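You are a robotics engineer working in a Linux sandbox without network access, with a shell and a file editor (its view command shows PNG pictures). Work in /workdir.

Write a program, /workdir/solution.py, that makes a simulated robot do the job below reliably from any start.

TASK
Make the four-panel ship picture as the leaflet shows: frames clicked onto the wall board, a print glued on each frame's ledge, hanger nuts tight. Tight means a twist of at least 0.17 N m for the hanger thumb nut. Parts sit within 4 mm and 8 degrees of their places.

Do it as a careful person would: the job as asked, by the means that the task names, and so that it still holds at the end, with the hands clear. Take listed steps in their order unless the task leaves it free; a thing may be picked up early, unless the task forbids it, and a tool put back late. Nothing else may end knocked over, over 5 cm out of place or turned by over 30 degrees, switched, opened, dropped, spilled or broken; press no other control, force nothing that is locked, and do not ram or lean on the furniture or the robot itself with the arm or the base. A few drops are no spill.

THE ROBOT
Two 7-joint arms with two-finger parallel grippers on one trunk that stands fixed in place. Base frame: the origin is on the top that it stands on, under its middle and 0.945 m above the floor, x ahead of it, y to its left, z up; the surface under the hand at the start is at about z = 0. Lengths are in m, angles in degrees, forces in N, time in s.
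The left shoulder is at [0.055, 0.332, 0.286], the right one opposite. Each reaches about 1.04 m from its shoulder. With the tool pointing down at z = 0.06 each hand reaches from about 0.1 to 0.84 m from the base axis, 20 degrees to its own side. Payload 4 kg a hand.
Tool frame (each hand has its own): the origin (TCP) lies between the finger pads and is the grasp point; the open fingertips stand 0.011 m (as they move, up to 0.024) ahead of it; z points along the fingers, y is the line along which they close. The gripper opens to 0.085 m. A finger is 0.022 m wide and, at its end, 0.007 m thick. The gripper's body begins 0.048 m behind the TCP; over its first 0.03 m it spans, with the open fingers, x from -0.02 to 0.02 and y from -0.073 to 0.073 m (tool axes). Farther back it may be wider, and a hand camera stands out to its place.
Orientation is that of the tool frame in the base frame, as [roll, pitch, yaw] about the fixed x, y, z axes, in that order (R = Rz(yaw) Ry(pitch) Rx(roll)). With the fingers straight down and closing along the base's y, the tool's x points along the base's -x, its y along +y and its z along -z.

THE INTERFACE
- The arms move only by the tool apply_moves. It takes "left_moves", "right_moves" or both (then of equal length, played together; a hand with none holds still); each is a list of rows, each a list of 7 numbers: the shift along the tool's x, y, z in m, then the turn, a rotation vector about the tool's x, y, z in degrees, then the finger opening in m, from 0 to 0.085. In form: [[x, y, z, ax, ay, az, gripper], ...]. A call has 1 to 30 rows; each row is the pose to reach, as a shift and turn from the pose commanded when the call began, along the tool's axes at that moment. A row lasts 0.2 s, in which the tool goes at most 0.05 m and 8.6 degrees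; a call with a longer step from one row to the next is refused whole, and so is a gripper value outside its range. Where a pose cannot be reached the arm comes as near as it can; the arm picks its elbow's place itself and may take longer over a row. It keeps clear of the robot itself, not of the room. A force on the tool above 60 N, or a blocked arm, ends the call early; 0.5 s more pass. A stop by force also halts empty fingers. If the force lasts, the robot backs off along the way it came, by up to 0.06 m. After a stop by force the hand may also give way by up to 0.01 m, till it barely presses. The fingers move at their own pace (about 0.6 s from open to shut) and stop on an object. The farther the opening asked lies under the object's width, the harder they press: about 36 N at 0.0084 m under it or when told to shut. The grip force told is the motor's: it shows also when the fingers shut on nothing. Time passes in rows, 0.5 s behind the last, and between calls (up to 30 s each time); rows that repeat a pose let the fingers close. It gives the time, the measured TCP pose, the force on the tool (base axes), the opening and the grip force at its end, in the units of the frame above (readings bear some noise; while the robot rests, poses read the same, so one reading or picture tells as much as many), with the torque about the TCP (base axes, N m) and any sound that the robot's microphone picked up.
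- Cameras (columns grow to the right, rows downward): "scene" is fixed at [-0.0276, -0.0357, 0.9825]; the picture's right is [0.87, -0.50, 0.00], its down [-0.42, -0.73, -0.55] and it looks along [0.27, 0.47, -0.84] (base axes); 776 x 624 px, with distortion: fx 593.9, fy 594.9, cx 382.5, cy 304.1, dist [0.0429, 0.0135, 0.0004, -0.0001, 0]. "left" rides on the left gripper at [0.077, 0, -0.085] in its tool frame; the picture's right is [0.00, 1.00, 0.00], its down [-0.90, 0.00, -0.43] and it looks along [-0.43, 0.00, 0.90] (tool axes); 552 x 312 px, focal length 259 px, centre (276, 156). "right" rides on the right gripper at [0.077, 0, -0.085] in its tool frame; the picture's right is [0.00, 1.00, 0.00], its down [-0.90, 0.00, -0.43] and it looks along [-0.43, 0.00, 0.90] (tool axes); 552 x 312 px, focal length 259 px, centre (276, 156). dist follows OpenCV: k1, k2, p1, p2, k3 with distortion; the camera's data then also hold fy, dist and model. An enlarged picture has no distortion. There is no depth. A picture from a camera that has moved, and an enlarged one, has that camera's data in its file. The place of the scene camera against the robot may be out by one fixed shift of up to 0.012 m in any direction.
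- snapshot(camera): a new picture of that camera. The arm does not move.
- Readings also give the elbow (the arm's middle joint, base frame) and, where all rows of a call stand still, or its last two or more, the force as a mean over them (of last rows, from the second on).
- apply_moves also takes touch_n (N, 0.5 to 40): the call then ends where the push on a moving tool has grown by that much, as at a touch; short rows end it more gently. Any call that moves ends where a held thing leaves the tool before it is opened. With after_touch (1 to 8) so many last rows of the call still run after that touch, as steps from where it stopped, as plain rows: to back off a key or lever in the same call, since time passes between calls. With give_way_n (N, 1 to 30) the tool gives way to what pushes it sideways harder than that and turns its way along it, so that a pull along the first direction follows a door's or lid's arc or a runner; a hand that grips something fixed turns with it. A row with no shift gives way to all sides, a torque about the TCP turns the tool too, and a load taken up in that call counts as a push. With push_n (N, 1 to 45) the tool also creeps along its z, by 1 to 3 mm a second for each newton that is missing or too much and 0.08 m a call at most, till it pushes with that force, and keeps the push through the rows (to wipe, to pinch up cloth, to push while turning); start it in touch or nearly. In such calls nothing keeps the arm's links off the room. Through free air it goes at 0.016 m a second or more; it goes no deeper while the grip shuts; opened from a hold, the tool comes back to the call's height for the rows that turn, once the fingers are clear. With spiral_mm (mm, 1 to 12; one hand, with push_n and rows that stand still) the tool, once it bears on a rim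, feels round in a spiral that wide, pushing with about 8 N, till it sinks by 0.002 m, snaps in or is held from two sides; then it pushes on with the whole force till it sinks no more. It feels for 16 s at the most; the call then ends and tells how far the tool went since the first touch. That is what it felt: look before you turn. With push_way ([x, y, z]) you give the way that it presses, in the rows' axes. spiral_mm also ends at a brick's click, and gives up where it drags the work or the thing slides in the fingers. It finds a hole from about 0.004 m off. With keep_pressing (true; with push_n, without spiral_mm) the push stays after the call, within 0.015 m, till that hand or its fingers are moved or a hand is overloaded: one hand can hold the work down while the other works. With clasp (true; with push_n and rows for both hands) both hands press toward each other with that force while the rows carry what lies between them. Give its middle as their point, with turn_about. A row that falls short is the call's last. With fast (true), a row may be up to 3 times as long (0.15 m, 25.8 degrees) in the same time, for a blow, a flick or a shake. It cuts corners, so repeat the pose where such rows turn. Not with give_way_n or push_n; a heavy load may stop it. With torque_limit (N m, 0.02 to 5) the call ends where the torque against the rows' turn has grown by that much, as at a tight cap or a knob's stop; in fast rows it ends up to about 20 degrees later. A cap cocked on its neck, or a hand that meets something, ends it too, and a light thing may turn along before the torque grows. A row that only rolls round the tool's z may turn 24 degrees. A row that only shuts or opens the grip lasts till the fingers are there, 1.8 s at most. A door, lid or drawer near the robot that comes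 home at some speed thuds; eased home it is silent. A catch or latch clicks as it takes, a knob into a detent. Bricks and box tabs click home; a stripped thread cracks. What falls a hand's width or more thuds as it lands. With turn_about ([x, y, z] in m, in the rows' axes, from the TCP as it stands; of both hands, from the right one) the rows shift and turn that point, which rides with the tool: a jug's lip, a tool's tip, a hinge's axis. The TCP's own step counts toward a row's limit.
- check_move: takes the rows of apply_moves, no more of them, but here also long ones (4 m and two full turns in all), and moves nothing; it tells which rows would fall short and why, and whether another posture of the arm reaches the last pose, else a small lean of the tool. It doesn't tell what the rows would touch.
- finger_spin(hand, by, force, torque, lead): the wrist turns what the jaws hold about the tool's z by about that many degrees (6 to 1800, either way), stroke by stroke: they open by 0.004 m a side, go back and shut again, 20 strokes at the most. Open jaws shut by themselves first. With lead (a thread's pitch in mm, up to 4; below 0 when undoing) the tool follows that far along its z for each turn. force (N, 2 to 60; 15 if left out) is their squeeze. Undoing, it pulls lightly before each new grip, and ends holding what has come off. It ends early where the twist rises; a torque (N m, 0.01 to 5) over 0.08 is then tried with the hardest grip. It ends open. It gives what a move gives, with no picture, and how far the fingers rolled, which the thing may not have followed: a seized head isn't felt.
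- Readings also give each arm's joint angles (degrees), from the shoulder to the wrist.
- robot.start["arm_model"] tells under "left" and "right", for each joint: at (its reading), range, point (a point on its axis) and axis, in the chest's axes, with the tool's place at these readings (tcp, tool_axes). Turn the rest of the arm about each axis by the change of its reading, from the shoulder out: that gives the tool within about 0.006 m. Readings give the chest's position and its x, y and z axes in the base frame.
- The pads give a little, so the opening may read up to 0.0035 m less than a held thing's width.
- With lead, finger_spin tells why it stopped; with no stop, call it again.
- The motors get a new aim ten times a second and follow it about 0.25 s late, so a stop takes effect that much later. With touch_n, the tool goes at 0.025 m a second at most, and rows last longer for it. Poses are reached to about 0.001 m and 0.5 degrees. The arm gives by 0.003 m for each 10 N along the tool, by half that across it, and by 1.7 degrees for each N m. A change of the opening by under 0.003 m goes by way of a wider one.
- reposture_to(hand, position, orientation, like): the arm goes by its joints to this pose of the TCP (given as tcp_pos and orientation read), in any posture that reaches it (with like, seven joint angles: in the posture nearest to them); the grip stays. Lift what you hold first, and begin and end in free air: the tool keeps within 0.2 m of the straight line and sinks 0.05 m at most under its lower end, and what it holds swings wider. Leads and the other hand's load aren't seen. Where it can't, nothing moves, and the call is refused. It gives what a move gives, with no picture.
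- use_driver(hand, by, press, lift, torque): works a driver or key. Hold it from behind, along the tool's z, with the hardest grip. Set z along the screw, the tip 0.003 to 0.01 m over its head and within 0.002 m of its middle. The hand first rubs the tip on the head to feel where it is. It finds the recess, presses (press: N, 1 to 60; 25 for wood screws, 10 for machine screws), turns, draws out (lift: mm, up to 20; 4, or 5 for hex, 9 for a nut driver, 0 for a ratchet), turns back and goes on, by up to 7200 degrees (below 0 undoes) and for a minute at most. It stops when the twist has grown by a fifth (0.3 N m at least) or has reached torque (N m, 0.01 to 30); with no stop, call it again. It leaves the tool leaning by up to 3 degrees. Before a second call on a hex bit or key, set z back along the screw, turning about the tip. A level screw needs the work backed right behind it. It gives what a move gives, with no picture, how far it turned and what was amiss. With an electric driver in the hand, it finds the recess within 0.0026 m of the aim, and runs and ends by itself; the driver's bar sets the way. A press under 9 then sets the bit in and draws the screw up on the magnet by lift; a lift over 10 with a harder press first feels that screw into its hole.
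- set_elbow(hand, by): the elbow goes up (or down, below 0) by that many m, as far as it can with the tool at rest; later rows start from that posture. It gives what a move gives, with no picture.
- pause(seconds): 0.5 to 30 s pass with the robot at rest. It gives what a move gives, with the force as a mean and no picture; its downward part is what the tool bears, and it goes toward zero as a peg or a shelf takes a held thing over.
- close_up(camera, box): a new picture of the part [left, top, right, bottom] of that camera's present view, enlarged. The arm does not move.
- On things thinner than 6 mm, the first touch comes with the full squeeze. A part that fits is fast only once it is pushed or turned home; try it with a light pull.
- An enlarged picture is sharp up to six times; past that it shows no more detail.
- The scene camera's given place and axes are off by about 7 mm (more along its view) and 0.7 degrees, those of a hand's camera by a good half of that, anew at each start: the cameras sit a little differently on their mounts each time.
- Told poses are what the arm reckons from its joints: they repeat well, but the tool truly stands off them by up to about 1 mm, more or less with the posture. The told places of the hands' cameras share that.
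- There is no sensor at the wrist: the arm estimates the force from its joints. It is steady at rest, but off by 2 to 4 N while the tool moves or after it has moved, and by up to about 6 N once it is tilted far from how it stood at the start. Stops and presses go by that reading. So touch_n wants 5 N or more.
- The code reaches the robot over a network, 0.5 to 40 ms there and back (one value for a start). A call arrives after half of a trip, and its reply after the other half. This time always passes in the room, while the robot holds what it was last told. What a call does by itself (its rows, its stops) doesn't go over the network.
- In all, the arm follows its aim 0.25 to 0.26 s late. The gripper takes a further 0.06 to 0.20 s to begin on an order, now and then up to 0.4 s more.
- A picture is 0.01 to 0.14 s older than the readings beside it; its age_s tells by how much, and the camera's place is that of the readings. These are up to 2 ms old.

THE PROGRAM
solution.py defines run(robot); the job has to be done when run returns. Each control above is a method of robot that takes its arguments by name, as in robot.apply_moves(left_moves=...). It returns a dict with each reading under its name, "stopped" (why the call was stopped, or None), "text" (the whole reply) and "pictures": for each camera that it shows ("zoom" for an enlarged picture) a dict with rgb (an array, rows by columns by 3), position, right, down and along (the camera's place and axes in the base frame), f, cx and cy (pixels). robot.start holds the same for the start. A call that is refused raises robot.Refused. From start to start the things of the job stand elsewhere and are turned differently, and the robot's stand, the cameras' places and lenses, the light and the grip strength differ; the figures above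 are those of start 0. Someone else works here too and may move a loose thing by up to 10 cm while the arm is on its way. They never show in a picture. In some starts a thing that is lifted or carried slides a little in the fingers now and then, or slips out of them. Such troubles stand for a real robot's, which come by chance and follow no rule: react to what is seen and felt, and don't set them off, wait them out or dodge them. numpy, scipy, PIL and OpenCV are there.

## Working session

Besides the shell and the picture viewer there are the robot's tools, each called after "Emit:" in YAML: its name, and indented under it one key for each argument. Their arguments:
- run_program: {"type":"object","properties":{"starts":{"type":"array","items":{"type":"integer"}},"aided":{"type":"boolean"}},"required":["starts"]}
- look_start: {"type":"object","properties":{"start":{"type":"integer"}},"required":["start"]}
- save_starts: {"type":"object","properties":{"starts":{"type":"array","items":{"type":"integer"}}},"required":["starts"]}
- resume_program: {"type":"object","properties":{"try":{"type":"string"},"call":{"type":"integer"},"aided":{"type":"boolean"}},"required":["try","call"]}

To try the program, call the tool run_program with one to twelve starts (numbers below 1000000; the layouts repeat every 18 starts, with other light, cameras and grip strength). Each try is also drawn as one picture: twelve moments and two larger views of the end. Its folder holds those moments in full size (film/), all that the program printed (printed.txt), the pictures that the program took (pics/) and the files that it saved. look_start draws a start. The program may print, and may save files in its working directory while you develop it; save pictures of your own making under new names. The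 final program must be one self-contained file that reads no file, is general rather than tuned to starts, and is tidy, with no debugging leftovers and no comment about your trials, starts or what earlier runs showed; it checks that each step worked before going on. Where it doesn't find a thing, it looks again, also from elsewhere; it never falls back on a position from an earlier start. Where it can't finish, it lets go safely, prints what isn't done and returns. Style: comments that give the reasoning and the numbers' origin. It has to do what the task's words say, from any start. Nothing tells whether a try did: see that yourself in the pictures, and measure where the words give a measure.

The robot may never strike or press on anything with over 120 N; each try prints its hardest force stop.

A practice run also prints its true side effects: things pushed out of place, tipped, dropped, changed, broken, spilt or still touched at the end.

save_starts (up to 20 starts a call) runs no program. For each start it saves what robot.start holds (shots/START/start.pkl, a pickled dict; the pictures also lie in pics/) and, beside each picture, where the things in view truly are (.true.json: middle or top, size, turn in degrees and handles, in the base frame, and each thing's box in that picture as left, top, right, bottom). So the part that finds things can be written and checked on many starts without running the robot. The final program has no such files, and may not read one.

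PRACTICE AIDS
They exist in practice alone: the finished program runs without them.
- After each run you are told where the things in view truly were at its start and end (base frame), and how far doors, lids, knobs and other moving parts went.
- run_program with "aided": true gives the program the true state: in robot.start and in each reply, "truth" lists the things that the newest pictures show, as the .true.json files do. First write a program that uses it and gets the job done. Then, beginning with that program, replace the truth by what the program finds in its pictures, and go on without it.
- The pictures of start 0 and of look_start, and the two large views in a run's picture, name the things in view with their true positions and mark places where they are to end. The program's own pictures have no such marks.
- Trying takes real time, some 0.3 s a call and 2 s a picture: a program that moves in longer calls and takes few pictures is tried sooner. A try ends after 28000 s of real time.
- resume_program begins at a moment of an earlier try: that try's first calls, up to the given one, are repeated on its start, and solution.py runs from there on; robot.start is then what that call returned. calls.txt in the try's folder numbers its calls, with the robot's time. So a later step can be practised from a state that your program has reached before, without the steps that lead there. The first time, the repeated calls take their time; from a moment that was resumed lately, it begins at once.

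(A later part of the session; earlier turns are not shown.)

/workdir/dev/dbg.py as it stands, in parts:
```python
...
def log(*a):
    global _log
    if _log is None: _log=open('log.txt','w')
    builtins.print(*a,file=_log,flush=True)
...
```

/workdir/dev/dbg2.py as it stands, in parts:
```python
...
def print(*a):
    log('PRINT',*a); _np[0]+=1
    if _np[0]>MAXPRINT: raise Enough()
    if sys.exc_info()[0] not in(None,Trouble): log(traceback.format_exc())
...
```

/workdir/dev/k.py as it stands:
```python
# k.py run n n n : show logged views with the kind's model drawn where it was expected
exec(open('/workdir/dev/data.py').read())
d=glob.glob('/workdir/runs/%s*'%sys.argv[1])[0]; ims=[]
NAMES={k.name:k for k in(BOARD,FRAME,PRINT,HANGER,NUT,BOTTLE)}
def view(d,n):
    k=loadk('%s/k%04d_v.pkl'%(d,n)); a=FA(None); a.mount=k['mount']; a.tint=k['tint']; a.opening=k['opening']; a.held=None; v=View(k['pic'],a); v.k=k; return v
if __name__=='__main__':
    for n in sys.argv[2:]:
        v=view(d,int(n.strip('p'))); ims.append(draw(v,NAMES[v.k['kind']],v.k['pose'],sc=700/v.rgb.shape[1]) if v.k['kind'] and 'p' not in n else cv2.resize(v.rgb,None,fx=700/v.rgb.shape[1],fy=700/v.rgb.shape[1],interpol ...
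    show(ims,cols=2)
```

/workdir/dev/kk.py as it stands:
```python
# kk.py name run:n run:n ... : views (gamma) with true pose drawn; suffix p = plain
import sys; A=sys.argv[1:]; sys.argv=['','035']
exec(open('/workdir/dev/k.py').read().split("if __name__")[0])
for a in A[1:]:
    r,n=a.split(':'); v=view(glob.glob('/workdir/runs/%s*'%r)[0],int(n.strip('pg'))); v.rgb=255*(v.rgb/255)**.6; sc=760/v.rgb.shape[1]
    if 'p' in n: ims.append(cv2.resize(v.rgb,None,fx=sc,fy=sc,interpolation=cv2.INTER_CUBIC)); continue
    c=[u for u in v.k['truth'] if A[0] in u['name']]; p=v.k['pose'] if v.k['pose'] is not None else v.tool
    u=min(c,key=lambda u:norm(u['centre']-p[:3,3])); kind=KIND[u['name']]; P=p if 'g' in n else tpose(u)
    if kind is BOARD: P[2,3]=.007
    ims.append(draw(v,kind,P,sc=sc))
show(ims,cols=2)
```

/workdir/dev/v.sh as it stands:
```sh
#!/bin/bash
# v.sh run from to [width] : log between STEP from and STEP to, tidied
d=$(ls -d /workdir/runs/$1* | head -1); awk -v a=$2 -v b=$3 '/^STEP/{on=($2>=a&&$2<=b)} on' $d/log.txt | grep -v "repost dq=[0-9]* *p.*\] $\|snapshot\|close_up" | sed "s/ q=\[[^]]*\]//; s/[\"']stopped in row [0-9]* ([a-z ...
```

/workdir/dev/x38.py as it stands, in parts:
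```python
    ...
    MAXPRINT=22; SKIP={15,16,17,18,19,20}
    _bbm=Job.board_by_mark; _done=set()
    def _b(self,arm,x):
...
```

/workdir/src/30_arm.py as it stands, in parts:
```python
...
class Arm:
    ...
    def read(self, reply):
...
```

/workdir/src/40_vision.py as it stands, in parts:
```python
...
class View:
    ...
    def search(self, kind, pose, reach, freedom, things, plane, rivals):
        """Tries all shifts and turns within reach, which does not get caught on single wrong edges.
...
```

View /workdir/v/m.png

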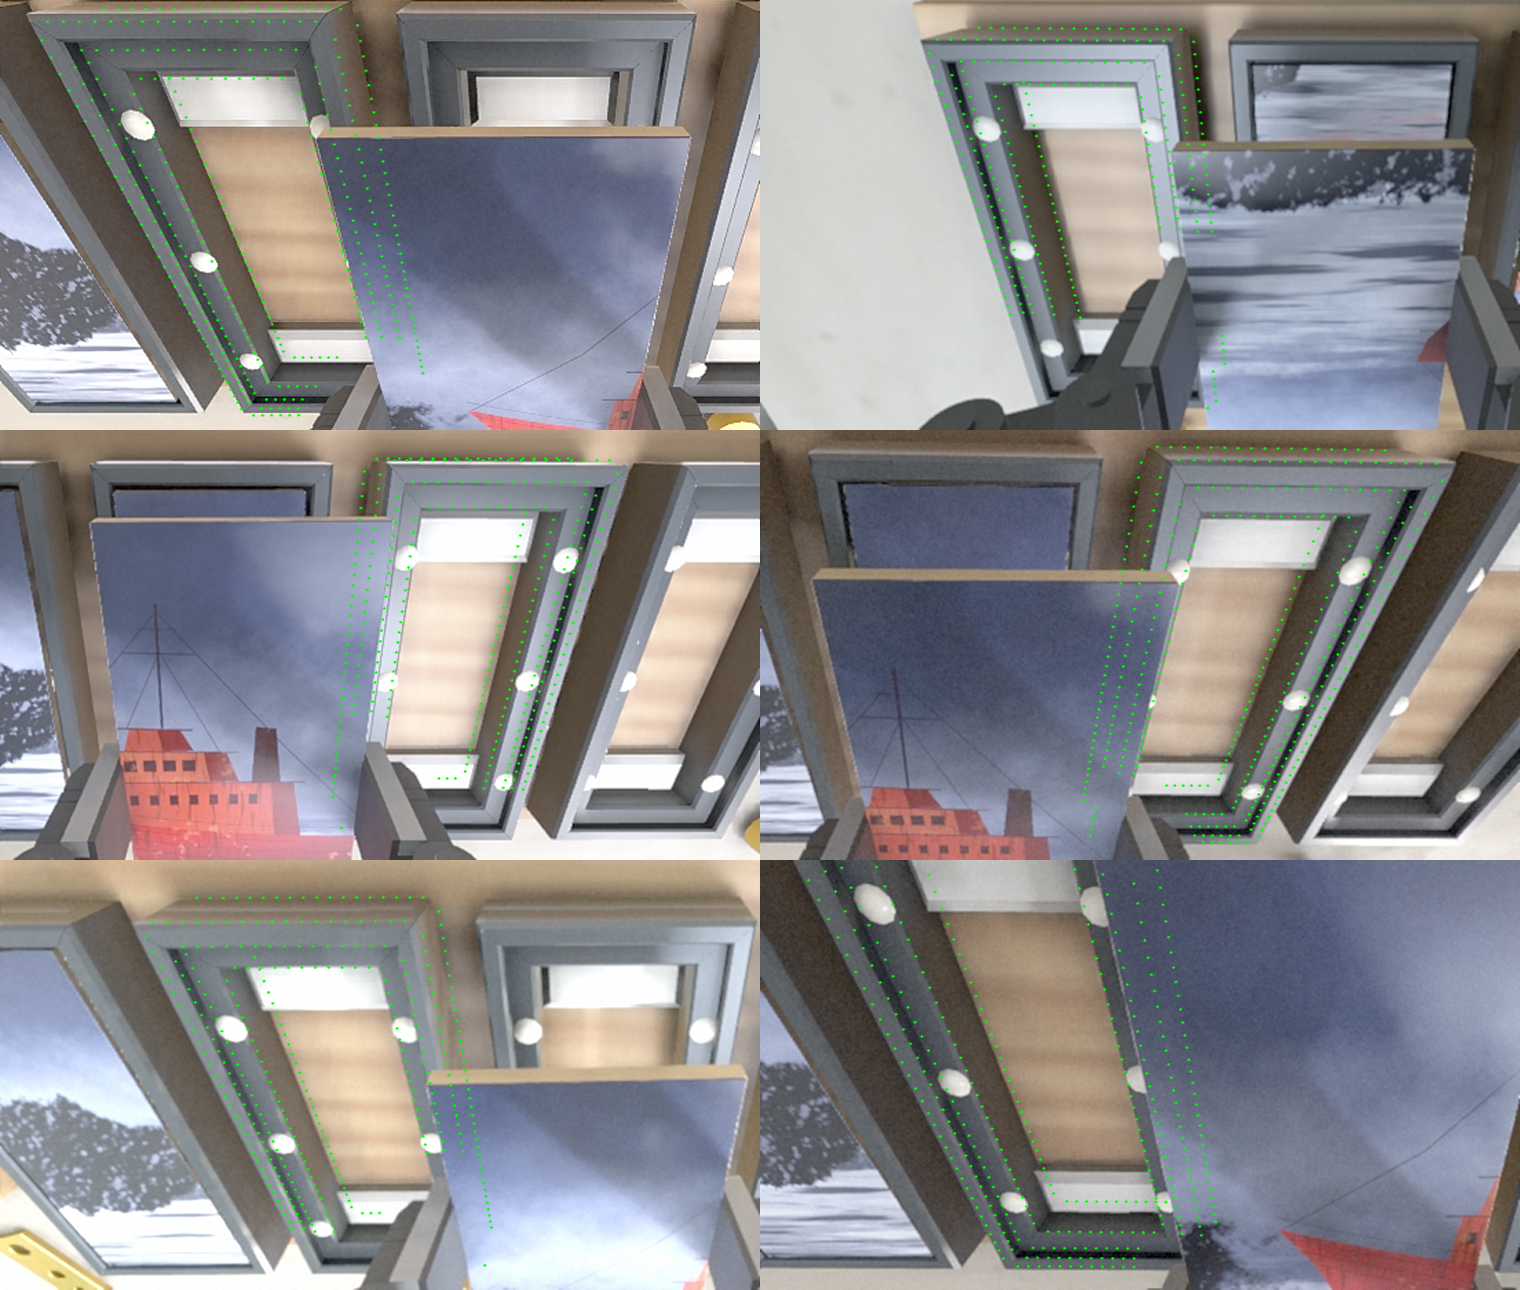

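```bash
cd /workdir && for s in 54 72 146 150 156 157 158 159 160; do echo "== $s"; awk '/^STEP 15/{on=1} on' runs/038_start$s/log.txt | grep -a "board_by_mark\|board_from\|spiral_mm\|~inspect.*, \(16\|31\)\]\|PRINT" | sed 's/    ~//; s/board_by_mark/mark/; s/ tilt 0.0//; s/ r=\[0.0, 0.0,/ r=[/; s/.*spiral_mm.*p=\(\[[^]]*\]\).*q=\[[^]]*\]/  spiral \1/' | cut -c1-170; done
```

```text
== 54
mark stud n=54 share=0.81/0.63 d=[0.3, -0.4, 0.0] r=[ 15.4]
  spiral [394.7, 619.1, 43.4] ['the left tool went since the first touch: [-0.0061, 0.0008, 0.0]', 'stopped in row 6 (left hand): it sank and bears again, or is held from
mark stud n=96 share=0.76/0.51 d=[-0.8, -3.9, 0.0] r=[ -0.6]
inspect hanger from [413, 620, 16] True | vs truth [0.6, -0.0, 0.0] yaw 0.2
PRINT put on hanger 1: the hanger does not sit in its place
inspect hanger from [409, 621, 16] True | vs truth [0.9, -0.6, 0.0] yaw 0.4
mark hanger n=143 share=0.91/0.75 d=[0.2, 0.0, 0.0] r=[ -2.0] | vs truth [0.8, 0.5, 0.0] yaw -0.2
inspect nut from [405, 622, 31] True | vs truth [0.3, 0.3, 0.2] yaw 0.5 tilt 1/0
inspect nut from [405, 622, 31] True | vs truth [0.8, 0.7, 0.4] yaw 0.5 tilt 1/0
== 72
mark stud n=54 share=0.85/0.55 d=[-2.2, -1.3, 0.0] r=[ 6.3]
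inspect hanger from [414, 618, 16] True | vs truth [0.3, 0.1, 0.0] yaw 0.3
PRINT put on hanger 1: the hanger does not sit in its place
inspect hanger from [413, 621, 16] True | vs truth [1.1, 0.3, 0.0] yaw 0.3
mark stud n=94 share=0.92/0.57 d=[0.2, -0.8, 0.0] r=[ 0.1]
inspect hanger from [414, 380, 16] True | vs truth [1.4, -0.5, 0.0] yaw -0.1
mark hanger n=205 share=0.60/0.47 d=[-1.4, -1.0, 0.0] r=[ 5.4] | vs truth [-0.7, 0.3, 0.0] yaw 0.4
inspect nut from [409, 620, 31] True | vs truth [0.4, 0.2, 0.4] yaw 0.6 tilt 1/0
inspect nut from [409, 620, 31] True | vs truth [0.6, 0.5, 0.8] yaw 0.7 tilt 1/0
mark hanger n=156 share=0.60/0.49 d=[2.2, -0.8, 0.0] r=[ -1.1] | vs truth [0.2, -1.7, 0.0] yaw 0.2
  spiral [407.7, 376.2, 53.2] ['the right tool went since the first touch: [-0.0024, 0.0014, -0.0061]', 'stopped in row 6 (right hand): it sank and bears again, or is hel
inspect nut from [410, 381, 31] True | vs truth [-0.9, -1.0, 1.6] yaw -0.0 tilt 1/0
inspect nut from [407, 380, 31] True | vs truth [-0.6, -1.7, 1.4] yaw 0.1 tilt 1/0
== 146
board_from board n=377 share=0.83/0.64 d=[0.4, -0.2, 0.0] r=[ -0.1] | vs truth [-0.5, 1.4, -8.0] yaw 0.2
inspect hanger from [414, 627, 16] True | vs truth [-0.0, 0.8, 0.0] yaw 0.4
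mark stud n=96 share=0.86/0.52 d=[0.5, 0.4, 0.0] r=[ -0.0]
inspect hanger from [415, 387, 16] True | vs truth [-0.2, 0.7, 0.0] yaw 0.4
mark hanger n=124 share=0.90/0.77 d=[0.1, -0.7, 0.0] r=[ -0.0] | vs truth [-0.4, 0.5, 0.0] yaw 0.2
inspect nut from [409, 627, 31] True | vs truth [-0.2, 0.8, 1.0] yaw -0.6 tilt 1/0
inspect nut from [409, 627, 31] True | vs truth [-0.7, 0.5, 1.1] yaw -0.5 tilt 1/0
mark hanger n=239 share=0.53/0.40 d=[1.0, -0.3, 0.0] r=[ -0.1] | vs truth [-1.4, 0.5, 0.0] yaw -0.6
board_from board n=228 share=0.83/0.76 d=[0.5, 0.4, 0.0] r=[ 0.0] | vs truth [-1.0, 1.4, -8.0] yaw -0.6
inspect nut from [410, 387, 31] True | vs truth [0.2, 0.1, -1.1] yaw 0.4 tilt 1/0
inspect nut from [410, 387, 31] True | vs truth [-0.3, 0.5, 0.8] yaw 0.4 tilt 1/0
== 150
mark stud n=95 share=0.67/0.35 d=[1.5, -0.9, 0.0] r=[ -1.0]
inspect hanger from [301, 452, 16] True | vs truth [-0.1, -0.2, 0.0] yaw 0.0
board_from board n=141 share=0.88/0.45 d=[-0.2, 0.2, 0.0] r=[ 0.1] | vs truth [-0.4, 0.1, -8.0] yaw 0.5
  spiral [59.9, 465.1, 40.5] ['the left tool went since the first touch: [-0.0015, -0.0006, -0.0039]', 'stopped in row 6 (left hand): it sank and bears again, or is held 
inspect hanger from [60, 450, 16] True | vs truth [-0.4, 0.2, 0.0] yaw 0.4
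mark hanger n=166 share=0.82/0.60 d=[0.3, -2.2, 0.0] r=[ -0.1] | vs truth [-0.3, 0.2, 0.0] yaw 0.1
inspect nut from [300, 454, 31] True | vs truth [-0.6, 0.2, 0.3] yaw -0.5 tilt 1/0
inspect nut from [299, 454, 31] True | vs truth [-0.5, 0.1, 0.5] yaw -0.5 tilt 1/0
mark hanger n=24 share=1.00/0.87 d=[-1.5, -1.6, 0.0] r=[ 0.3] | vs truth [-1.3, 1.1, 0.0] yaw -0.6
  spiral [55.7, 460.1, 51.8] ['the left tool went since the first touch: [-0.0002, -0.0005, -0.006]', 'stopped in row 6 (left hand): it sank and bears again, or is held f
inspect nut from [58, 454, 31] True | vs truth [-0.6, 0.6, 0.6] yaw -0.5
inspect nut from [60, 454, 31] True | vs truth [-0.6, 0.5, 0.5] yaw -0.4 tilt 1/0
== 156
mark stud n=92 share=0.86/0.40 d=[-0.3, 0.8, 0.0] r=[ -0.2]
inspect hanger from [294, 39, 16] True | vs truth [-0.5, 0.8, 0.0] yaw 0.5
mark stud n=96 share=0.69/0.35 d=[-1.0, 0.0, 0.0] r=[ -0.0]
inspect hanger from [317, -200, 16] True | vs truth [1.2, 1.1, 0.0] yaw 0.2
PRINT put on nut 1: the nut is out of reach
PRINT put on nut 1: the glue bottle is out of reach
PRINT put on nut 1: the nut is out of reach
PRINT put on nut 1: the glue bottle is out of reach
PRINT put on nut 1: the nut is out of reach
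PRINT put on nut 1: the glue bottle is out of reach
PRINT put on nut 1: the nut is out of reach
PRINT put on nut 1: the glue bottle is out of reach
== 157
mark stud n=97 share=0.71/0.36 d=[-1.3, -1.1, 0.0] r=[ -0.1]
inspect hanger from [414, 617, 16] True | vs truth [-0.0, 0.5, 0.0] yaw -0.3
mark stud n=92 share=0.82/0.51 d=[-1.6, -2.0, 0.0] r=[ -0.3]
inspect hanger from [417, 377, 16] True | vs truth [-0.8, 0.2, 0.0] yaw 0.3
mark hanger n=222 share=0.85/0.70 d=[1.2, -0.7, 0.0] r=[ 0.0] | vs truth [-1.2, 0.9, 0.0] yaw -0.1
inspect nut from [410, 619, 31] True | vs truth [-0.9, 0.7, 0.3] yaw -0.1 tilt 1/0
inspect nut from [410, 618, 31] True | vs truth [-1.2, 0.7, 0.9] yaw -0.1 tilt 1/0
mark hanger n=225 share=0.83/0.60 d=[0.2, 1.0, 0.0] r=[ 0.6] | vs truth [-0.9, -0.5, 0.0] yaw -0.2
inspect nut from [411, 378, 31] True | vs truth [0.1, 0.6, 0.6] yaw 0.4 tilt 1/0
inspect nut from [413, 377, 31] True | vs truth [-0.3, 0.7, 0.5] yaw 0.4 tilt 1/0
== 158
PRINT put on hanger 1: the hanger is not between the fingers
inspect hanger from [318, 441, 16] True | vs truth [1.0, -0.5, 0.0] yaw -0.4
mark stud n=96 share=0.94/0.54 d=[0.7, 0.0, 0.0] r=[ 0.0]
  spiral [423.1, 319.7, 53.1] ['the left tool went since the first touch: [-0.0002, 0.0037, 0.0]']
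mark stud n=96 share=0.66/0.53 d=[0.9, -0.1, 0.0] r=[ -4.8]
PRINT put on hanger 1: the hanger does not show in the fingers
mark stud n=94 share=0.84/0.53 d=[-0.2, -0.6, 0.0] r=[ -0.3]
inspect hanger from [416, 75, 16] True | vs truth [-0.1, -0.5, 0.0] yaw -0.3
mark hanger n=239 share=0.66/0.48 d=[-0.4, -4.3, 0.0] r=[ -0.8] | vs truth [-1.6, -0.6, 0.0] yaw 0.1
inspect nut from [418, 314, 31] False | vs truth [19.7, 4.0, 1.0] yaw 11.0 tilt 0/90
inspect nut from [416, 315, 31] False | vs truth [17.7, 4.5, 1.0] yaw 11.8 tilt 0/90
PRINT tighten nut 1: the fingers met something by the nut
inspect nut from [415, 314, 31] False | vs truth [17.3, 3.4, 1.0] yaw 11.9 tilt 0/90
PRINT tighten nut 1: the fingers met something by the nut
inspect nut from [415, 314, 31] False | vs truth [16.6, 3.5, 1.0] yaw 11.5 tilt 0/90
PRINT tighten nut 1: the fingers met something by the nut
inspect nut from [415, 315, 31] False | vs truth [17.5, 2.8, 1.0] yaw 10.9 tilt 0/90
PRINT tighten nut 1: the fingers met something by the nut
inspect nut from [415, 314, 31] False | vs truth [17.2, 2.5, 1.0] yaw 10.9 tilt 0/90
PRINT tighten nut 1: the fingers met something by the nut
inspect nut from [415, 314, 31] False | vs truth [16.4, 1.4, 1.0] yaw 10.9 tilt 0/90
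PRINT tighten nut 1: the fingers met something by the nut
inspect nut from [415, 315, 31] False | vs truth [16.4, 2.1, 1.0] yaw 10.9 tilt 0/90
PRINT tighten nut 1: the fingers met something by the nut
inspect nut from [415, 315, 31] False | vs truth [16.5, 1.8, 1.0] yaw 10.9 tilt 0/90
PRINT tighten nut 1: the fingers met something by the nut
== 159
mark stud n=37 share=1.00/0.63 d=[0.2, -0.4, 0.0] r=[ 2.2]
inspect hanger from [413, 609, 16] True | vs truth [-0.2, -0.9, 0.0] yaw 0.0
mark stud n=96 share=0.90/0.56 d=[-0.2, -1.6, 0.0] r=[ 0.3]
inspect hanger from [409, 368, 16] True | vs truth [-1.7, -0.2, 0.0] yaw -0.1
mark hanger n=50 share=0.74/0.60 d=[-0.6, 0.3, 0.0] r=[ 2.3] | vs truth [0.3, -0.6, 0.0] yaw 0.3
  spiral [402.7, 607.6, 51.8] ['the left tool went since the first touch: [-0.0078, 0.0029, -0.001]']
inspect nut from [409, 609, 31] True | vs truth [-1.4, -0.2, 1.5] yaw 0.1 tilt 2/0
PRINT put on nut 1: the nut does not sit in its place
inspect nut from [401, 613, 31] True | vs truth [-1.6, -0.2, 1.7] yaw 0.6 tilt 1/0
mark hanger n=218 share=0.69/0.52 d=[1.2, -1.4, 0.0] r=[ -0.0] | vs truth [-0.9, -0.5, 0.0] yaw 0.4
  spiral [403.8, 380.6, 50.4] ['the left tool went since the first touch: [0.0019, 0.0079, -0.0006]']
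inspect nut from [402, 373, 31] True | vs truth [-0.9, -0.4, 1.8] yaw 0.6 tilt 1/0
PRINT put on nut 2: the nut does not sit in its place
inspect nut from [405, 379, 31] True | vs truth [-0.8, -0.5, 1.7] yaw 0.6
== 160
mark stud n=50 share=0.76/0.54 d=[0.5, 0.9, 0.0] r=[ -4.2]
inspect hanger from [411, 621, 16] True | vs truth [-0.5, 0.0, 0.0] yaw -0.3
mark stud n=96 share=0.89/0.56 d=[0.9, -1.4, 0.0] r=[ -0.2]
inspect hanger from [413, 381, 16] True | vs truth [-0.4, 0.2, 0.0] yaw 0.3
mark hanger n=240 share=0.84/0.67 d=[0.4, -1.6, 0.0] r=[ -3.7] | vs truth [-1.2, 0.3, 0.0] yaw -0.1
inspect nut from [409, 620, 31] True | vs truth [-1.1, -0.2, 0.5] yaw -0.2 tilt 1/0
inspect nut from [409, 620, 31] True | vs truth [-1.0, -0.1, 0.7] yaw -0.3 tilt 1/0
mark hanger n=225 share=0.39/0.29 d=[0.5, 1.7, 0.0] r=[ 0.4] | vs truth [0.7, -0.3, 0.0] yaw 0.1
board_from board n=340 share=0.69/0.52 d=[-0.9, -0.8, 0.0] r=[ 0.2] | vs truth [-1.7, 1.6, -8.0] yaw -0.1
inspect nut from [408, 380, 31] True | vs truth [-0.2, 1.2, 0.8] yaw -0.3 tilt 1/0
inspect nut from [409, 381, 31] True | vs truth [-0.2, 1.0, 0.9] yaw -0.2
```

```bash
cd /workdir && dev/v.sh 038_start158 17 17 200 | tail -32; echo; dev/v.sh 038_start159 17 17 200 | tail -26 | head -18;  dev/v.sh 038_start54 15 15 200 | tail -32 | head -24
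```

```text
STEP 17 put on nut 1 call 546 t 0
    ~see_board board n=648 share=0.89/0.67 d=[0.3,-0.9,0.0] r=[0,0,-0.8] | vs truth [0,0.2,-8.0] yaw -1.0 tilt 0/0
    ~pick nut at [0.093,0.101,0.007] right cost 24 tilt 12 final True
  #551 r t=1042 1r[0,0,0,0,0,0,38.0]  p=[156.8,-587.8,368.4] f=[0.0,0.4,-1.7] w=38.5 gf=0.1 tz=0.18 
  #555 r t=1052 1r[0,0.4,0.1,0,0,0,38.0]  p=[100.7,119.2,107.7] f=[-0.7,0.1,-2.4] w=38.5 gf=0.0 tz=0.22 
    ~reach_for nut n=105 share=0.85/0.64 d=[-2.1,-1.3,0.5] r=[-0.9,0.8,1.4] | vs truth [-1.5,-0.9,0.5] yaw -0.3 tilt 1/0
  #557 r t=1053 2r[-2.1,-0.8,50.4,-0.3,0,-1.4,38.0]  p=[95.1,107.7,58.2] f=[0.7,1.3,-0.3] w=38.5 gf=0.0 tz=0.01 
    ~reach_for nut n=105 share=0.85/0.58 d=[0.4,0.2,1.6] r=[-0.2,0.2,-0.2] | vs truth [-1.2,-0.3,1.6] yaw -0.4 tilt 0/0
  #559 r t=1055 8r[-0.1,0.1,30.0,0,0,0.1,38.0] T6 p=[93.1,101.3,28.6] f=[-1.6,0.6,-0.6] w=38.5 gf=0.0 tz=0.28 
  #560 r t=1056 1r[0,0,0,0,0,0,0.0]  p=[93.4,102.2,28.9] f=[-1.2,0.4,-1.6] w=23.1 gf=38.7 tz=0.19 
  #561 r t=1058 3r[-12.5,0,-58.7,0,0,0,0.0]  p=[93.4,101.7,89.4] f=[-0.9,-0.2,-2.6] w=23.1 gf=38.8 tz=0.05 
  #564 r t=1067 2r[0,-50.0,0,0,0,0,0.0]  p=[427.3,265.6,113.5] f=[-0.9,1.4,-1.6] w=23.1 gf=39.0 tz=0.34 
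  #566 r t=1068 2r[0,50.0,0,0,0,0,0.0]  p=[416.8,314.2,111.2] f=[-0.5,0.2,0.3] w=23.1 gf=38.7 tz=0.26 
    ~board_by_mark hanger n=239 share=0.66/0.48 d=[-0.4,-4.3,0.0] r=[0,0,-0.8] | vs truth [-1.6,-0.6,0.0] yaw 0.1 tilt 0/0
    ~see_load nut n=68 share=0.60/0.49 d=[-7.5,-7.4,-6.5] r=[-4.6,4.9,-5.6] | vs truth [7.8,1.1,-6.6] yaw 3.2 tilt 7/0
    ~see_load nut n=68 share=0.58/0.48 d=[-7.2,-7.1,-6.2] r=[-4.6,4.6,-5.4] | vs truth [7.4,1.0,-6.3] yaw 3.4 tilt 6/0
    ~see_load nut n=68 share=0.56/0.47 d=[-0.8,-0.8,-1.1] r=[-0.4,0.9,2.2] | vs truth [8.7,1.2,-7.3] yaw 5.6 tilt 7/0
  #568 r t=1071 11r[19.2,-0.1,38.4,-1.6,0,-7.7,0.0] T6 p=[405.4,312.4,70.9] f=[-1.3,-1.0,-0.8] w=23.1 gf=38.9 tz=0.27 
  #569 r t=1072 1r[-0.5,-0.4,-0.3,0.1,0.1,0,0.0]  p=[406.7,311.6,72.1] f=[-0.4,-0.6,-2.4] w=23.1 gf=38.3 tz=0.23 
  #570 r t=1072 1r[0.6,0.8,0.7,0.1,0.1,0,0.0]  p=[405.9,312.2,71.2] f=[0.6,-0.6,-1.8] w=23.1 gf=38.3 tz=0.38 
    ~true_up ([-0.5,0.2,-0.4],[-0.1,-0.1,-0.0]) -> ([0,0,-0.1],[0.1,0.4,-0.0])
  #571 r t=1076 13r[3.7,0.1,17.6,0,0,0,0.0] T6 p=[406.1,313.0,59.0] f=[-1.4,0.5,-0.7] w=23.1 gf=38.8 tz=0.28 [TOUCH
  #572 r t=1077 1r[0,0,0,0,0,0,29.0]  p=[406.1,312.9,58.8] f=[-1.3,0.8,-1.3] w=29.3 gf=0.0 tz=0.34 
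  #573 r t=1078 3r[0,0,-80.0,0,0,0,29.0]  p=[390.1,306.9,136.7] f=[0.0,0.5,-0.6] w=29.3 gf=0.2 tz=0.16 
    ~inspect nut from [418,314,31] False | vs truth [19.7,4.0,1.0] yaw 11.0 tilt 0/90

  #487 l t=946 1r[0.1,0.4,-0.1,0,0,0,38.0]  p=[205.6,372.0,93.8] f=[-0.1,-0.5,0.9] w=37.5 gf=0.1 tz=-0.01 
    ~reach_for nut n=95 share=0.89/0.78 d=[-0.5,0.5,1.5] r=[-0.4,3.8,8.9] | vs truth [-0.4,-1.6,1.5] yaw -3.1 tilt 4/0
  #489 l t=948 2r[0.2,4.0,50.1,5.1,0,-7.0,38.0]  p=[175.8,366.4,53.2] f=[-1.1,-2.1,-0.3] w=37.5 gf=0.0 tz=-0.08 
    ~reach_for nut n=80 share=1.00/0.82 d=[0.5,0.6,1.8] r=[0.3,0.1,3.8] | vs truth [0.4,-0.9,1.8] yaw 0.5 tilt 0/0
  #491 l t=950 8r[-0.3,0.4,29.8,1.5,0,-2.1,38.0] T6 p=[160.5,360.1,29.0] f=[-1.5,-1.6,-1.4] w=37.5 gf=0.0 tz=0.02 
  #492 l t=951 1r[0,0,0,0,0,0,0.0]  p=[160.6,360.0,29.0] f=[-1.6,-1.9,-1.1] w=24.8 gf=39.0 tz=-0.01 
  #493 l t=952 2r[35.3,0,-48.5,0,0,0,0.0]  p=[160.1,360.1,89.4] f=[0.8,-1.0,-1.3] w=24.8 gf=38.5 tz=-0.1 
  #496 l t=958 2r[0,-50.0,0,0,0,0,0.0]  p=[361.0,592.2,112.6] f=[-0.4,0,1.6] w=24.8 gf=38.5 tz=-0.21 
  #498 l t=959 2r[0,50.0,0,0,0,0,0.0]  p=[410.4,604.5,112.5] f=[-0.2,2.0,-1.2] w=24.8 gf=38.5 tz=-0.13 
    ~board_by_mark hanger n=50 share=0.74/0.60 d=[-0.6,0.3,0.0] r=[0,0,2.3] | vs truth [0.3,-0.6,0.0] yaw 0.3 tilt 0/0
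    ~see_load nut n=53 share=0.87/0.57 d=[0.1,-0.2,1.6] r=[0.6,0.2,1.5] | vs truth [0,-0.8,1.3] yaw 0.6 tilt 1/1
    ~see_load nut n=53 share=0.86/0.57 d=[0.1,-0.1,1.6] r=[1.5,0.2,1.5] | vs truth [0.1,-0.8,1.2] yaw 0.6 tilt 1/1
    ~see_load nut n=52 share=0.84/0.56 d=[-0.2,0.1,0.5] r=[0.8,1.8,0.2] | vs truth [0.1,-0.6,1.7] yaw 0.9 tilt 3/1
  #500 l t=962 13r[-28.5,0.9,40.4,0.5,0,-0.7,0.0] T6 p=[410.9,605.5,63.4] f=[0.7,0.5,0.4] w=24.8 gf=38.9 tz=0.07 
    ~true_up ([0.2,0.1,0.1],[-0.1,0,0.2]) -> ([0.2,0.1,0.1],[-0.1,0,0.2])
  #501 l t=964 13r[-10.6,-0.1,14.6,0,0,0,0.0] T6 p=[410.5,604.9,57.8] f=[-1.3,0.8,1.0] w=24.8 gf=38.9 tz=-0.21 [TOUCH
  #502 l t=974 6r[0,0,0,0,0,0,0.0] {'push_n': 8,'push_way': [-0.5863723567357895,-0.004241348731318151,0.8100305365954148],'spiral_mm': 3} p=[402.7,607.6,51.8] f=[0.3,-0.5,11.9] w=24.8 gf=39.1 tz=-0.0
  #503 l t=976 1r[0,0,0,0,0,0,29.0]  p=[402.7,607.7,51.8] f=[1.3,0,1.1] w=28.8 gf=0.1 tz=-0.04 
  #327 l t=682 3r[12.5,0,-58.7,0,0,0,0.0]  p=[159.5,735.9,86.9] f=[-1.9,0.9,-1.2] w=22.0 gf=43.9 tz=-0.17 
  #330 l t=686 2r[0,36.0,0,0,0,0,0.0]  p=[400.3,583.5,100.3] f=[-1.5,1.7,-0.5] w=22.0 gf=43.5 tz=-0.09 
  #332 l t=688 2r[0,-36.0,0,0,0,0,0.0]  p=[400.2,620.2,99.7] f=[-2.2,0.5,-0.9] w=22.0 gf=43.6 tz=0.06 
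    ~board_by_mark stud n=54 share=0.81/0.63 d=[0.3,-0.4,0.0] r=[0,0,15.4]
    ~see_load hanger n=160 share=0.96/0.81 d=[-0.1,1.1,2.7] r=[2.6,0.5,0.4] | vs truth [0.9,0.8,2.5] yaw 0.2 tilt 3/0
    ~see_load hanger n=160 share=0.96/0.81 d=[-0.1,1.1,2.7] r=[2.6,0.2,0.4] | vs truth [0.9,0.8,2.4] yaw 0.2 tilt 3/0
    ~see_load hanger n=160 share=0.96/0.81 d=[0,0,0.0] r=[0,0.4,-0.0] | vs truth [0.9,0.8,2.5] yaw 0.2 tilt 3/0
  #334 l t=690 10r[-8.0,2.3,37.1,3.2,0,-14.7,0.0] T6 p=[400.6,617.4,61.4] f=[-1.6,2.5,1.1] w=22.0 gf=44.4 tz=-0.04 
    ~true_up ([0,-0.3,-0.7],[-0.2,0,0.2]) -> ([0.0,-0.3,-0.7],[-0.2,0,0.2])
  #335 l t=694 19r[-5.9,0,27.4,0,0,0,0.0] T6 p=[400.6,618.2,43.5] f=[-1.6,0.4,0.6] w=22.0 gf=44.2 tz=-0.07 [TOUCH
  #336 l t=702 6r[0,0,0,0,0,0,0.0] {'push_n': 8,'push_way': [-0.20961856290382175,-0.0017065528188146724,0.9777817475099506],'spiral_mm': 3} p=[394.7,619.1,43.4] f=[-1.4,0.8,0.8] w=22.0 gf=43.5 tz=0.0
  #337 l t=703 2r[17.9,2.2,-54.1,-0.3,-0.8,-1.0,0.0]  p=[400.2,617.6,99.8] f=[-1.3,1.9,-0.5] w=22.0 gf=43.8 tz=-0.13 
  #338 l t=704 2r[0,36.0,0,0,0,0,0.0]  p=[409.3,582.9,99.3] f=[-1.0,1.5,0.0] w=22.0 gf=43.8 tz=-0.18 
  #340 l t=705 2r[0,-36.0,0,0,0,0,0.0]  p=[400.4,617.8,99.0] f=[-2.0,1.0,-0.4] w=22.0 gf=44.4 tz=-0.04 
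    ~board_by_mark stud n=96 share=0.76/0.51 d=[-0.8,-3.9,0.0] r=[0,0,-0.6]
    ~see_load hanger n=160 share=0.95/0.80 d=[0,1.3,-0.3] r=[2.2,-0.6,-0.2] | vs truth [1.6,0.7,2.6] yaw 0.1 tilt 2/0
    ~see_load hanger n=160 share=0.95/0.80 d=[0,1.3,-0.3] r=[2.2,-0.6,-0.2] | vs truth [1.5,0.7,2.5] yaw 0.1 tilt 2/0
    ~see_load hanger n=158 share=0.96/0.80 d=[-0.1,-0.6,-1.4] r=[-1.3,0.4,0.0] | vs truth [1.1,0.6,1.1] yaw 0.1 tilt 1/0
  #342 l t=708 10r[-11.0,-4.1,36.5,-3.3,0,15.5,0.0] T6 p=[395.9,621.4,61.0] f=[-2.7,1.2,0.1] w=22.0 gf=44.0 tz=0.08 
  #343 l t=708 1r[0.9,0.5,-0.9,0.1,-0.2,0.1,0.0]  p=[396.7,619.9,62.6] f=[-3.1,0.9,-0.6] w=22.0 gf=43.6 tz=-0.06 
  #344 l t=709 1r[-0.3,-1.0,0.5,0,-0.2,0.1,0.0]  p=[397.0,621.7,62.6] f=[-2.9,-0.1,-0.4] w=22.0 gf=43.4 tz=0.07 
    ~true_up ([-0.7,0.5,-1.1],[-0.1,0.2,-0.1]) -> ([0.4,0.8,0.5],[0,0.2,-0.1])
  #345 l t=713 19r[-5.7,0.1,27.4,0,0,0,0.0] T6 p=[396.4,621.4,42.4] f=[-1.8,0.8,1.6] w=22.0 gf=44.1 tz=0.06 [TOUCH
  #346 l t=714 1r[0,0,0,0,0,0,27.0]  p=[396.8,621.0,42.6] f=[-2.0,1.5,0.1] w=26.8 gf=0.1 tz=0.03 
```

```bash
cd /workdir && cat > /tmp/sl.py <<'E'
import glob,re,sys,numpy as np
for kind in ('nut','hanger','print','frame'):
    rows=[]
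    for f in sorted(glob.glob('/workdir/runs/03[678]*/log.txt')):
        L=open(f,errors='ignore').read().split('\n'); 
        for i,l in enumerate(L):
            if l.startswith('    ~see_load '+kind) and 'see_load' not in L[i-1] and 'vs truth' in l:
                m=re.search(r'n=(\d+) share=([\d.]+)/([\d.]+) d=(\[.*?\]) r=(\[.*?\]) \| vs truth (\[.*?\]) yaw (\S+) tilt (\d+)/(\S+)',l)
                n=re.search(r'#(\d+)',L[i-1]); rows.append((f.split('/')[3],n and n.group(1),int(m[1]),float(m[2]),eval(m[4]),eval(m[5]),eval(m[6]),m[8],m[9]))
    print(kind,len(rows)); z=np.array([r[6][2] for r in rows]); print(' z err mean %.1f sd %.1f'%(np.median(z),z.std()), 'share pct',np.percentile([r[3] for r in rows],[5,25,50]))
    for r in rows:
        if abs(r[4][2])>1.5 or r[3]<.7 or float(r[8])>3: print('  ',*r)
E
python3 /tmp/sl.py | cut -c1-130; export OMP_NUM_THREADS=1;  python3 dev/kk.py nut 038_start158:567p 038_start158:567 038_start159:499 038_start158:565p
```

```text
nut 63
 z err mean -0.2 sd 3.0 share pct [0.415 0.755 0.81 ]
   036_start118 452 65 0.69 [0.4, -0.2, 1.1] [-2.3, 4.5, -7.8] [-0.7, 0.0, 0.9] 5 1
   036_start118 457 57 0.97 [0.5, 0.6, -0.6] [5.5, -2.9, 0.0] [-1.3, 0.3, 0.1] 6 4
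   036_start118 511 72 0.79 [-0.7, 0.9, 1.7] [1.4, 0.2, 0.2] [-1.1, -0.1, 1.8] 1 1
   037_start113 599 63 0.79 [1.4, 0.8, 1.6] [0.7, -1.4, -3.9] [-2.7, 1.0, 2.3] 2 1
   037_start130 445 74 0.85 [0.4, -0.9, 1.4] [0.1, 2.7, -0.9] [-1.3, 1.1, -2.2] 3 5
   037_start130 453 72 0.77 [0.2, -0.4, 1.9] [-0.9, -0.3, 0.3] [-2.4, 1.1, -3.1] 1 5
   037_start130 655 69 0.67 [0.1, -0.6, 3.3] [-3.2, -1.8, -9.6] [0.2, -0.1, -0.1] 4 3
   037_start130 663 71 0.41 [0.9, -1.9, -0.2] [0.9, 1.5, 8.7] [-2.3, 5.5, -5.5] 2 63
   037_start133 486 66 0.78 [-0.7, -0.1, 2.1] [0.0, 0.5, -7.9] [-0.5, -1.5, 1.9] 1 0
   037_start134 691 65 0.8 [0.5, 2.2, 3.8] [1.6, -1.1, 9.4] [-1.7, 2.5, 3.2] 2 1
   037_start134 697 66 0.82 [-0.6, -1.3, -2.5] [-3.7, 1.3, -1.2] [-0.4, 0.4, 0.6] 4 4
   037_start137 459 65 0.8 [-0.9, -1.4, 4.2] [1.9, -3.0, 0.8] [-1.0, -0.5, 0.3] 3 3
   037_start138 596 68 0.76 [-0.1, -1.0, 2.5] [-5.2, 1.7, -0.6] [-1.6, -0.5, -0.4] 6 5
   037_start138 604 80 0.25 [-3.3, -5.1, -5.3] [-1.7, 4.9, -4.3] [-1.4, -2.1, -10.7] 5 6
   037_start138 611 71 0.29 [-3.4, -6.4, -4.5] [-4.5, 3.1, -3.4] [-0.6, -1.1, -10.6] 5 7
   037_start138 632 73 0.85 [0.3, 1.2, 1.6] [0.3, -0.6, 0.5] [0.8, 2.3, 0.6] 1 1
   037_start138 640 66 0.37 [-2.0, -0.3, -0.4] [0.9, -1.5, -5.0] [-1.3, 1.8, -11.0] 1 7
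   037_start138 666 63 0.88 [-2.0, 0.2, 3.9] [-0.2, -5.7, 0.5] [-0.4, 1.2, -1.0] 6 6
   037_start138 674 63 0.46 [-2.1, 1.0, -0.5] [3.4, 2.9, -12.2] [-6.0, 3.4, -7.5] 4 29
   037_start138 700 63 0.84 [-1.7, 0.1, 1.7] [0.2, -3.5, 0.9] [-0.6, 1.5, -0.9] 3 5
   037_start138 708 66 0.58 [-3.2, 0.9, -4.2] [2.6, 0.5, -2.2] [-6.2, 2.8, -7.0] 3 6
   038_start158 567 68 0.6 [-7.5, -7.4, -6.5] [-4.6, 4.9, -5.6] [7.8, 1.1, -6.6] 7 0
   038_start159 499 53 0.87 [0.1, -0.2, 1.6] [0.6, 0.2, 1.5] [0.0, -0.8, 1.3] 1 1
   038_start159 633 67 0.81 [-0.6, 1.2, 1.9] [0.8, 0.4, 0.2] [-1.9, 0.5, 1.8] 1 0
hanger 47
 z err mean 0.5 sd 12.7 share pct [0.524 0.86  0.9  ]
   037_start113 446 150 0.9 [0.4, -1.3, 1.9] [-1.6, -0.3, -0.2] [-2.0, 0.6, 1.8] 2 1
   037_start129 489 142 0.9 [0.2, 1.9, -4.2] [4.2, 0.4, -0.4] [2.9, -0.7, -4.1] 4 0
   037_start129 501 136 0.33 [0.3, 0.6, -1.6] [4.8, 7.8, 0.5] [-6.6, -4.5, 61.5] 9 24
   037_start137 408 149 0.87 [-0.1, -1.5, 3.5] [-1.9, -0.1, -0.0] [-0.8, -1.9, 3.6] 2 0
   037_start138 469 140 0.65 [-1.0, -0.3, -1.0] [1.6, 1.0, 1.1] [0.0, 0.5, -0.9] 2 3
   037_start138 475 124 0.29 [0.1, 1.4, 0.7] [1.9, -5.2, -0.2] [3.9, -0.5, 51.4] 6 50
   038_start158 495 77 0.47 [0.9, 2.4, -16.0] [10.7, 1.9, 0.0] [3.4, 0.1, 41.5] 11 0
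   038_start158 538 153 0.89 [0.3, -0.9, 1.6] [-0.7, 0.0, 0.3] [-0.3, -0.5, 1.4] 1 0
   038_start159 447 145 0.92 [-0.1, 1.0, 3.7] [2.2, 0.1, 0.2] [1.1, -0.9, 3.8] 2 0
   038_start160 427 145 0.93 [-0.2, 1.3, 3.2] [2.6, -0.5, 0.6] [0.9, 0.1, 2.5] 3 0
   038_start54 333 160 0.96 [-0.1, 1.1, 2.7] [2.6, 0.5, 0.4] [0.9, 0.8, 2.5] 3 0
   038_start72 63 157 0.93 [0.1, 0.8, 2.3] [2.2, 0.1, 0.1] [0.9, -0.2, 2.4] 2 0
   038_start72 92 143 0.86 [-0.1, -0.2, 1.7] [-1.9, -0.2, -0.0] [0.2, 0.3, 1.8] 2 0
print 91
 z err mean 0.0 sd 0.7 share pct [0.82 0.95 0.98]
   036_start118 302 100 0.96 [0.5, 0.0, 0.1] [0.2, 1.9, -0.6] [-0.7, -1.1, 0.6] 5 4
   038_start161 317 101 0.62 [0.0, 0.2, -0.9] [0.5, 0.2, -0.0] [-1.1, 1.4, -0.7] 2 1
frame 114
 z err mean -0.1 sd 0.8 share pct [0.68 0.8  0.85]
   036_start113 55 403 0.89 [0.5, 1.0, -1.7] [0.3, 0.1, -0.1] [-1.5, 1.3, -1.3] 0 0
   036_start113 97 438 0.66 [-0.2, -0.0, -2.7] [0.8, 0.4, 0.3] [1.4, 0.8, 1.2] 1 0
   036_start113 127 439 0.78 [0.1, -0.2, -1.6] [-0.4, 0.4, -0.0] [-0.6, 1.2, -1.5] 0 0
   036_start113 148 438 0.85 [-0.4, -0.1, -2.1] [-0.2, -0.4, -0.2] [-0.9, 1.5, -1.9] 0 0
   036_start118 77 438 0.78 [0.2, 0.1, -4.0] [0.5, -0.3, -0.5] [-1.1, 0.2, -0.1] 1 0
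   037_start113 97 438 0.68 [-0.1, -0.3, -4.8] [0.6, 0.4, 0.3] [1.0, 1.4, 2.2] 1 1
   037_start122 96 438 0.84 [0.1, 0.3, -2.4] [0.5, 0.5, 0.3] [0.0, -0.6, -0.4] 1 1
   037_start122 116 438 0.66 [0.1, -1.1, -5.3] [-0.2, -0.2, 0.1] [0.6, 0.1, 1.5] 0 1
   037_start122 138 366 0.68 [-0.2, 0.4, -3.8] [1.8, -1.1, -0.1] [-0.0, 0.1, 2.8] 2 0
   037_start132 98 438 0.85 [-0.1, 1.2, -3.9] [1.1, 0.0, -0.1] [-0.4, 0.5, -0.3] 1 1
   037_start138 58 357 0.92 [0.0, -0.6, -2.5] [-0.1, 0.4, 0.1] [0.5, 0.8, 0.6] 1 0
   038_start0 75 352 0.79 [-0.0, 1.0, -1.7] [0.5, 1.3, -0.2] [-0.4, -0.1, -1.1] 1 0
   038_start0 98 400 0.8 [0.0, 1.1, -1.7] [0.5, 0.1, -0.0] [-1.0, 0.4, -1.0] 0 0
   038_start0 119 438 0.75 [0.0, -0.5, -1.6] [-0.3, -0.3, -0.2] [-1.1, -0.1, -1.2] 0 0
   038_start153 117 439 0.64 [-0.0, -1.4, -4.0] [0.3, -0.1, 0.1] [1.6, -0.2, 1.9] 0 1
   038_start156 98 436 0.59 [0.0, 4.1, -1.2] [-0.6, 0.5, 0.4] [-5.1, -0.1, -1.8] 1 0
   038_start158 97 439 0.59 [0.1, -1.2, -4.8] [-1.2, 0.1, 0.4] [2.2, 0.3, 2.1] 1 1
```

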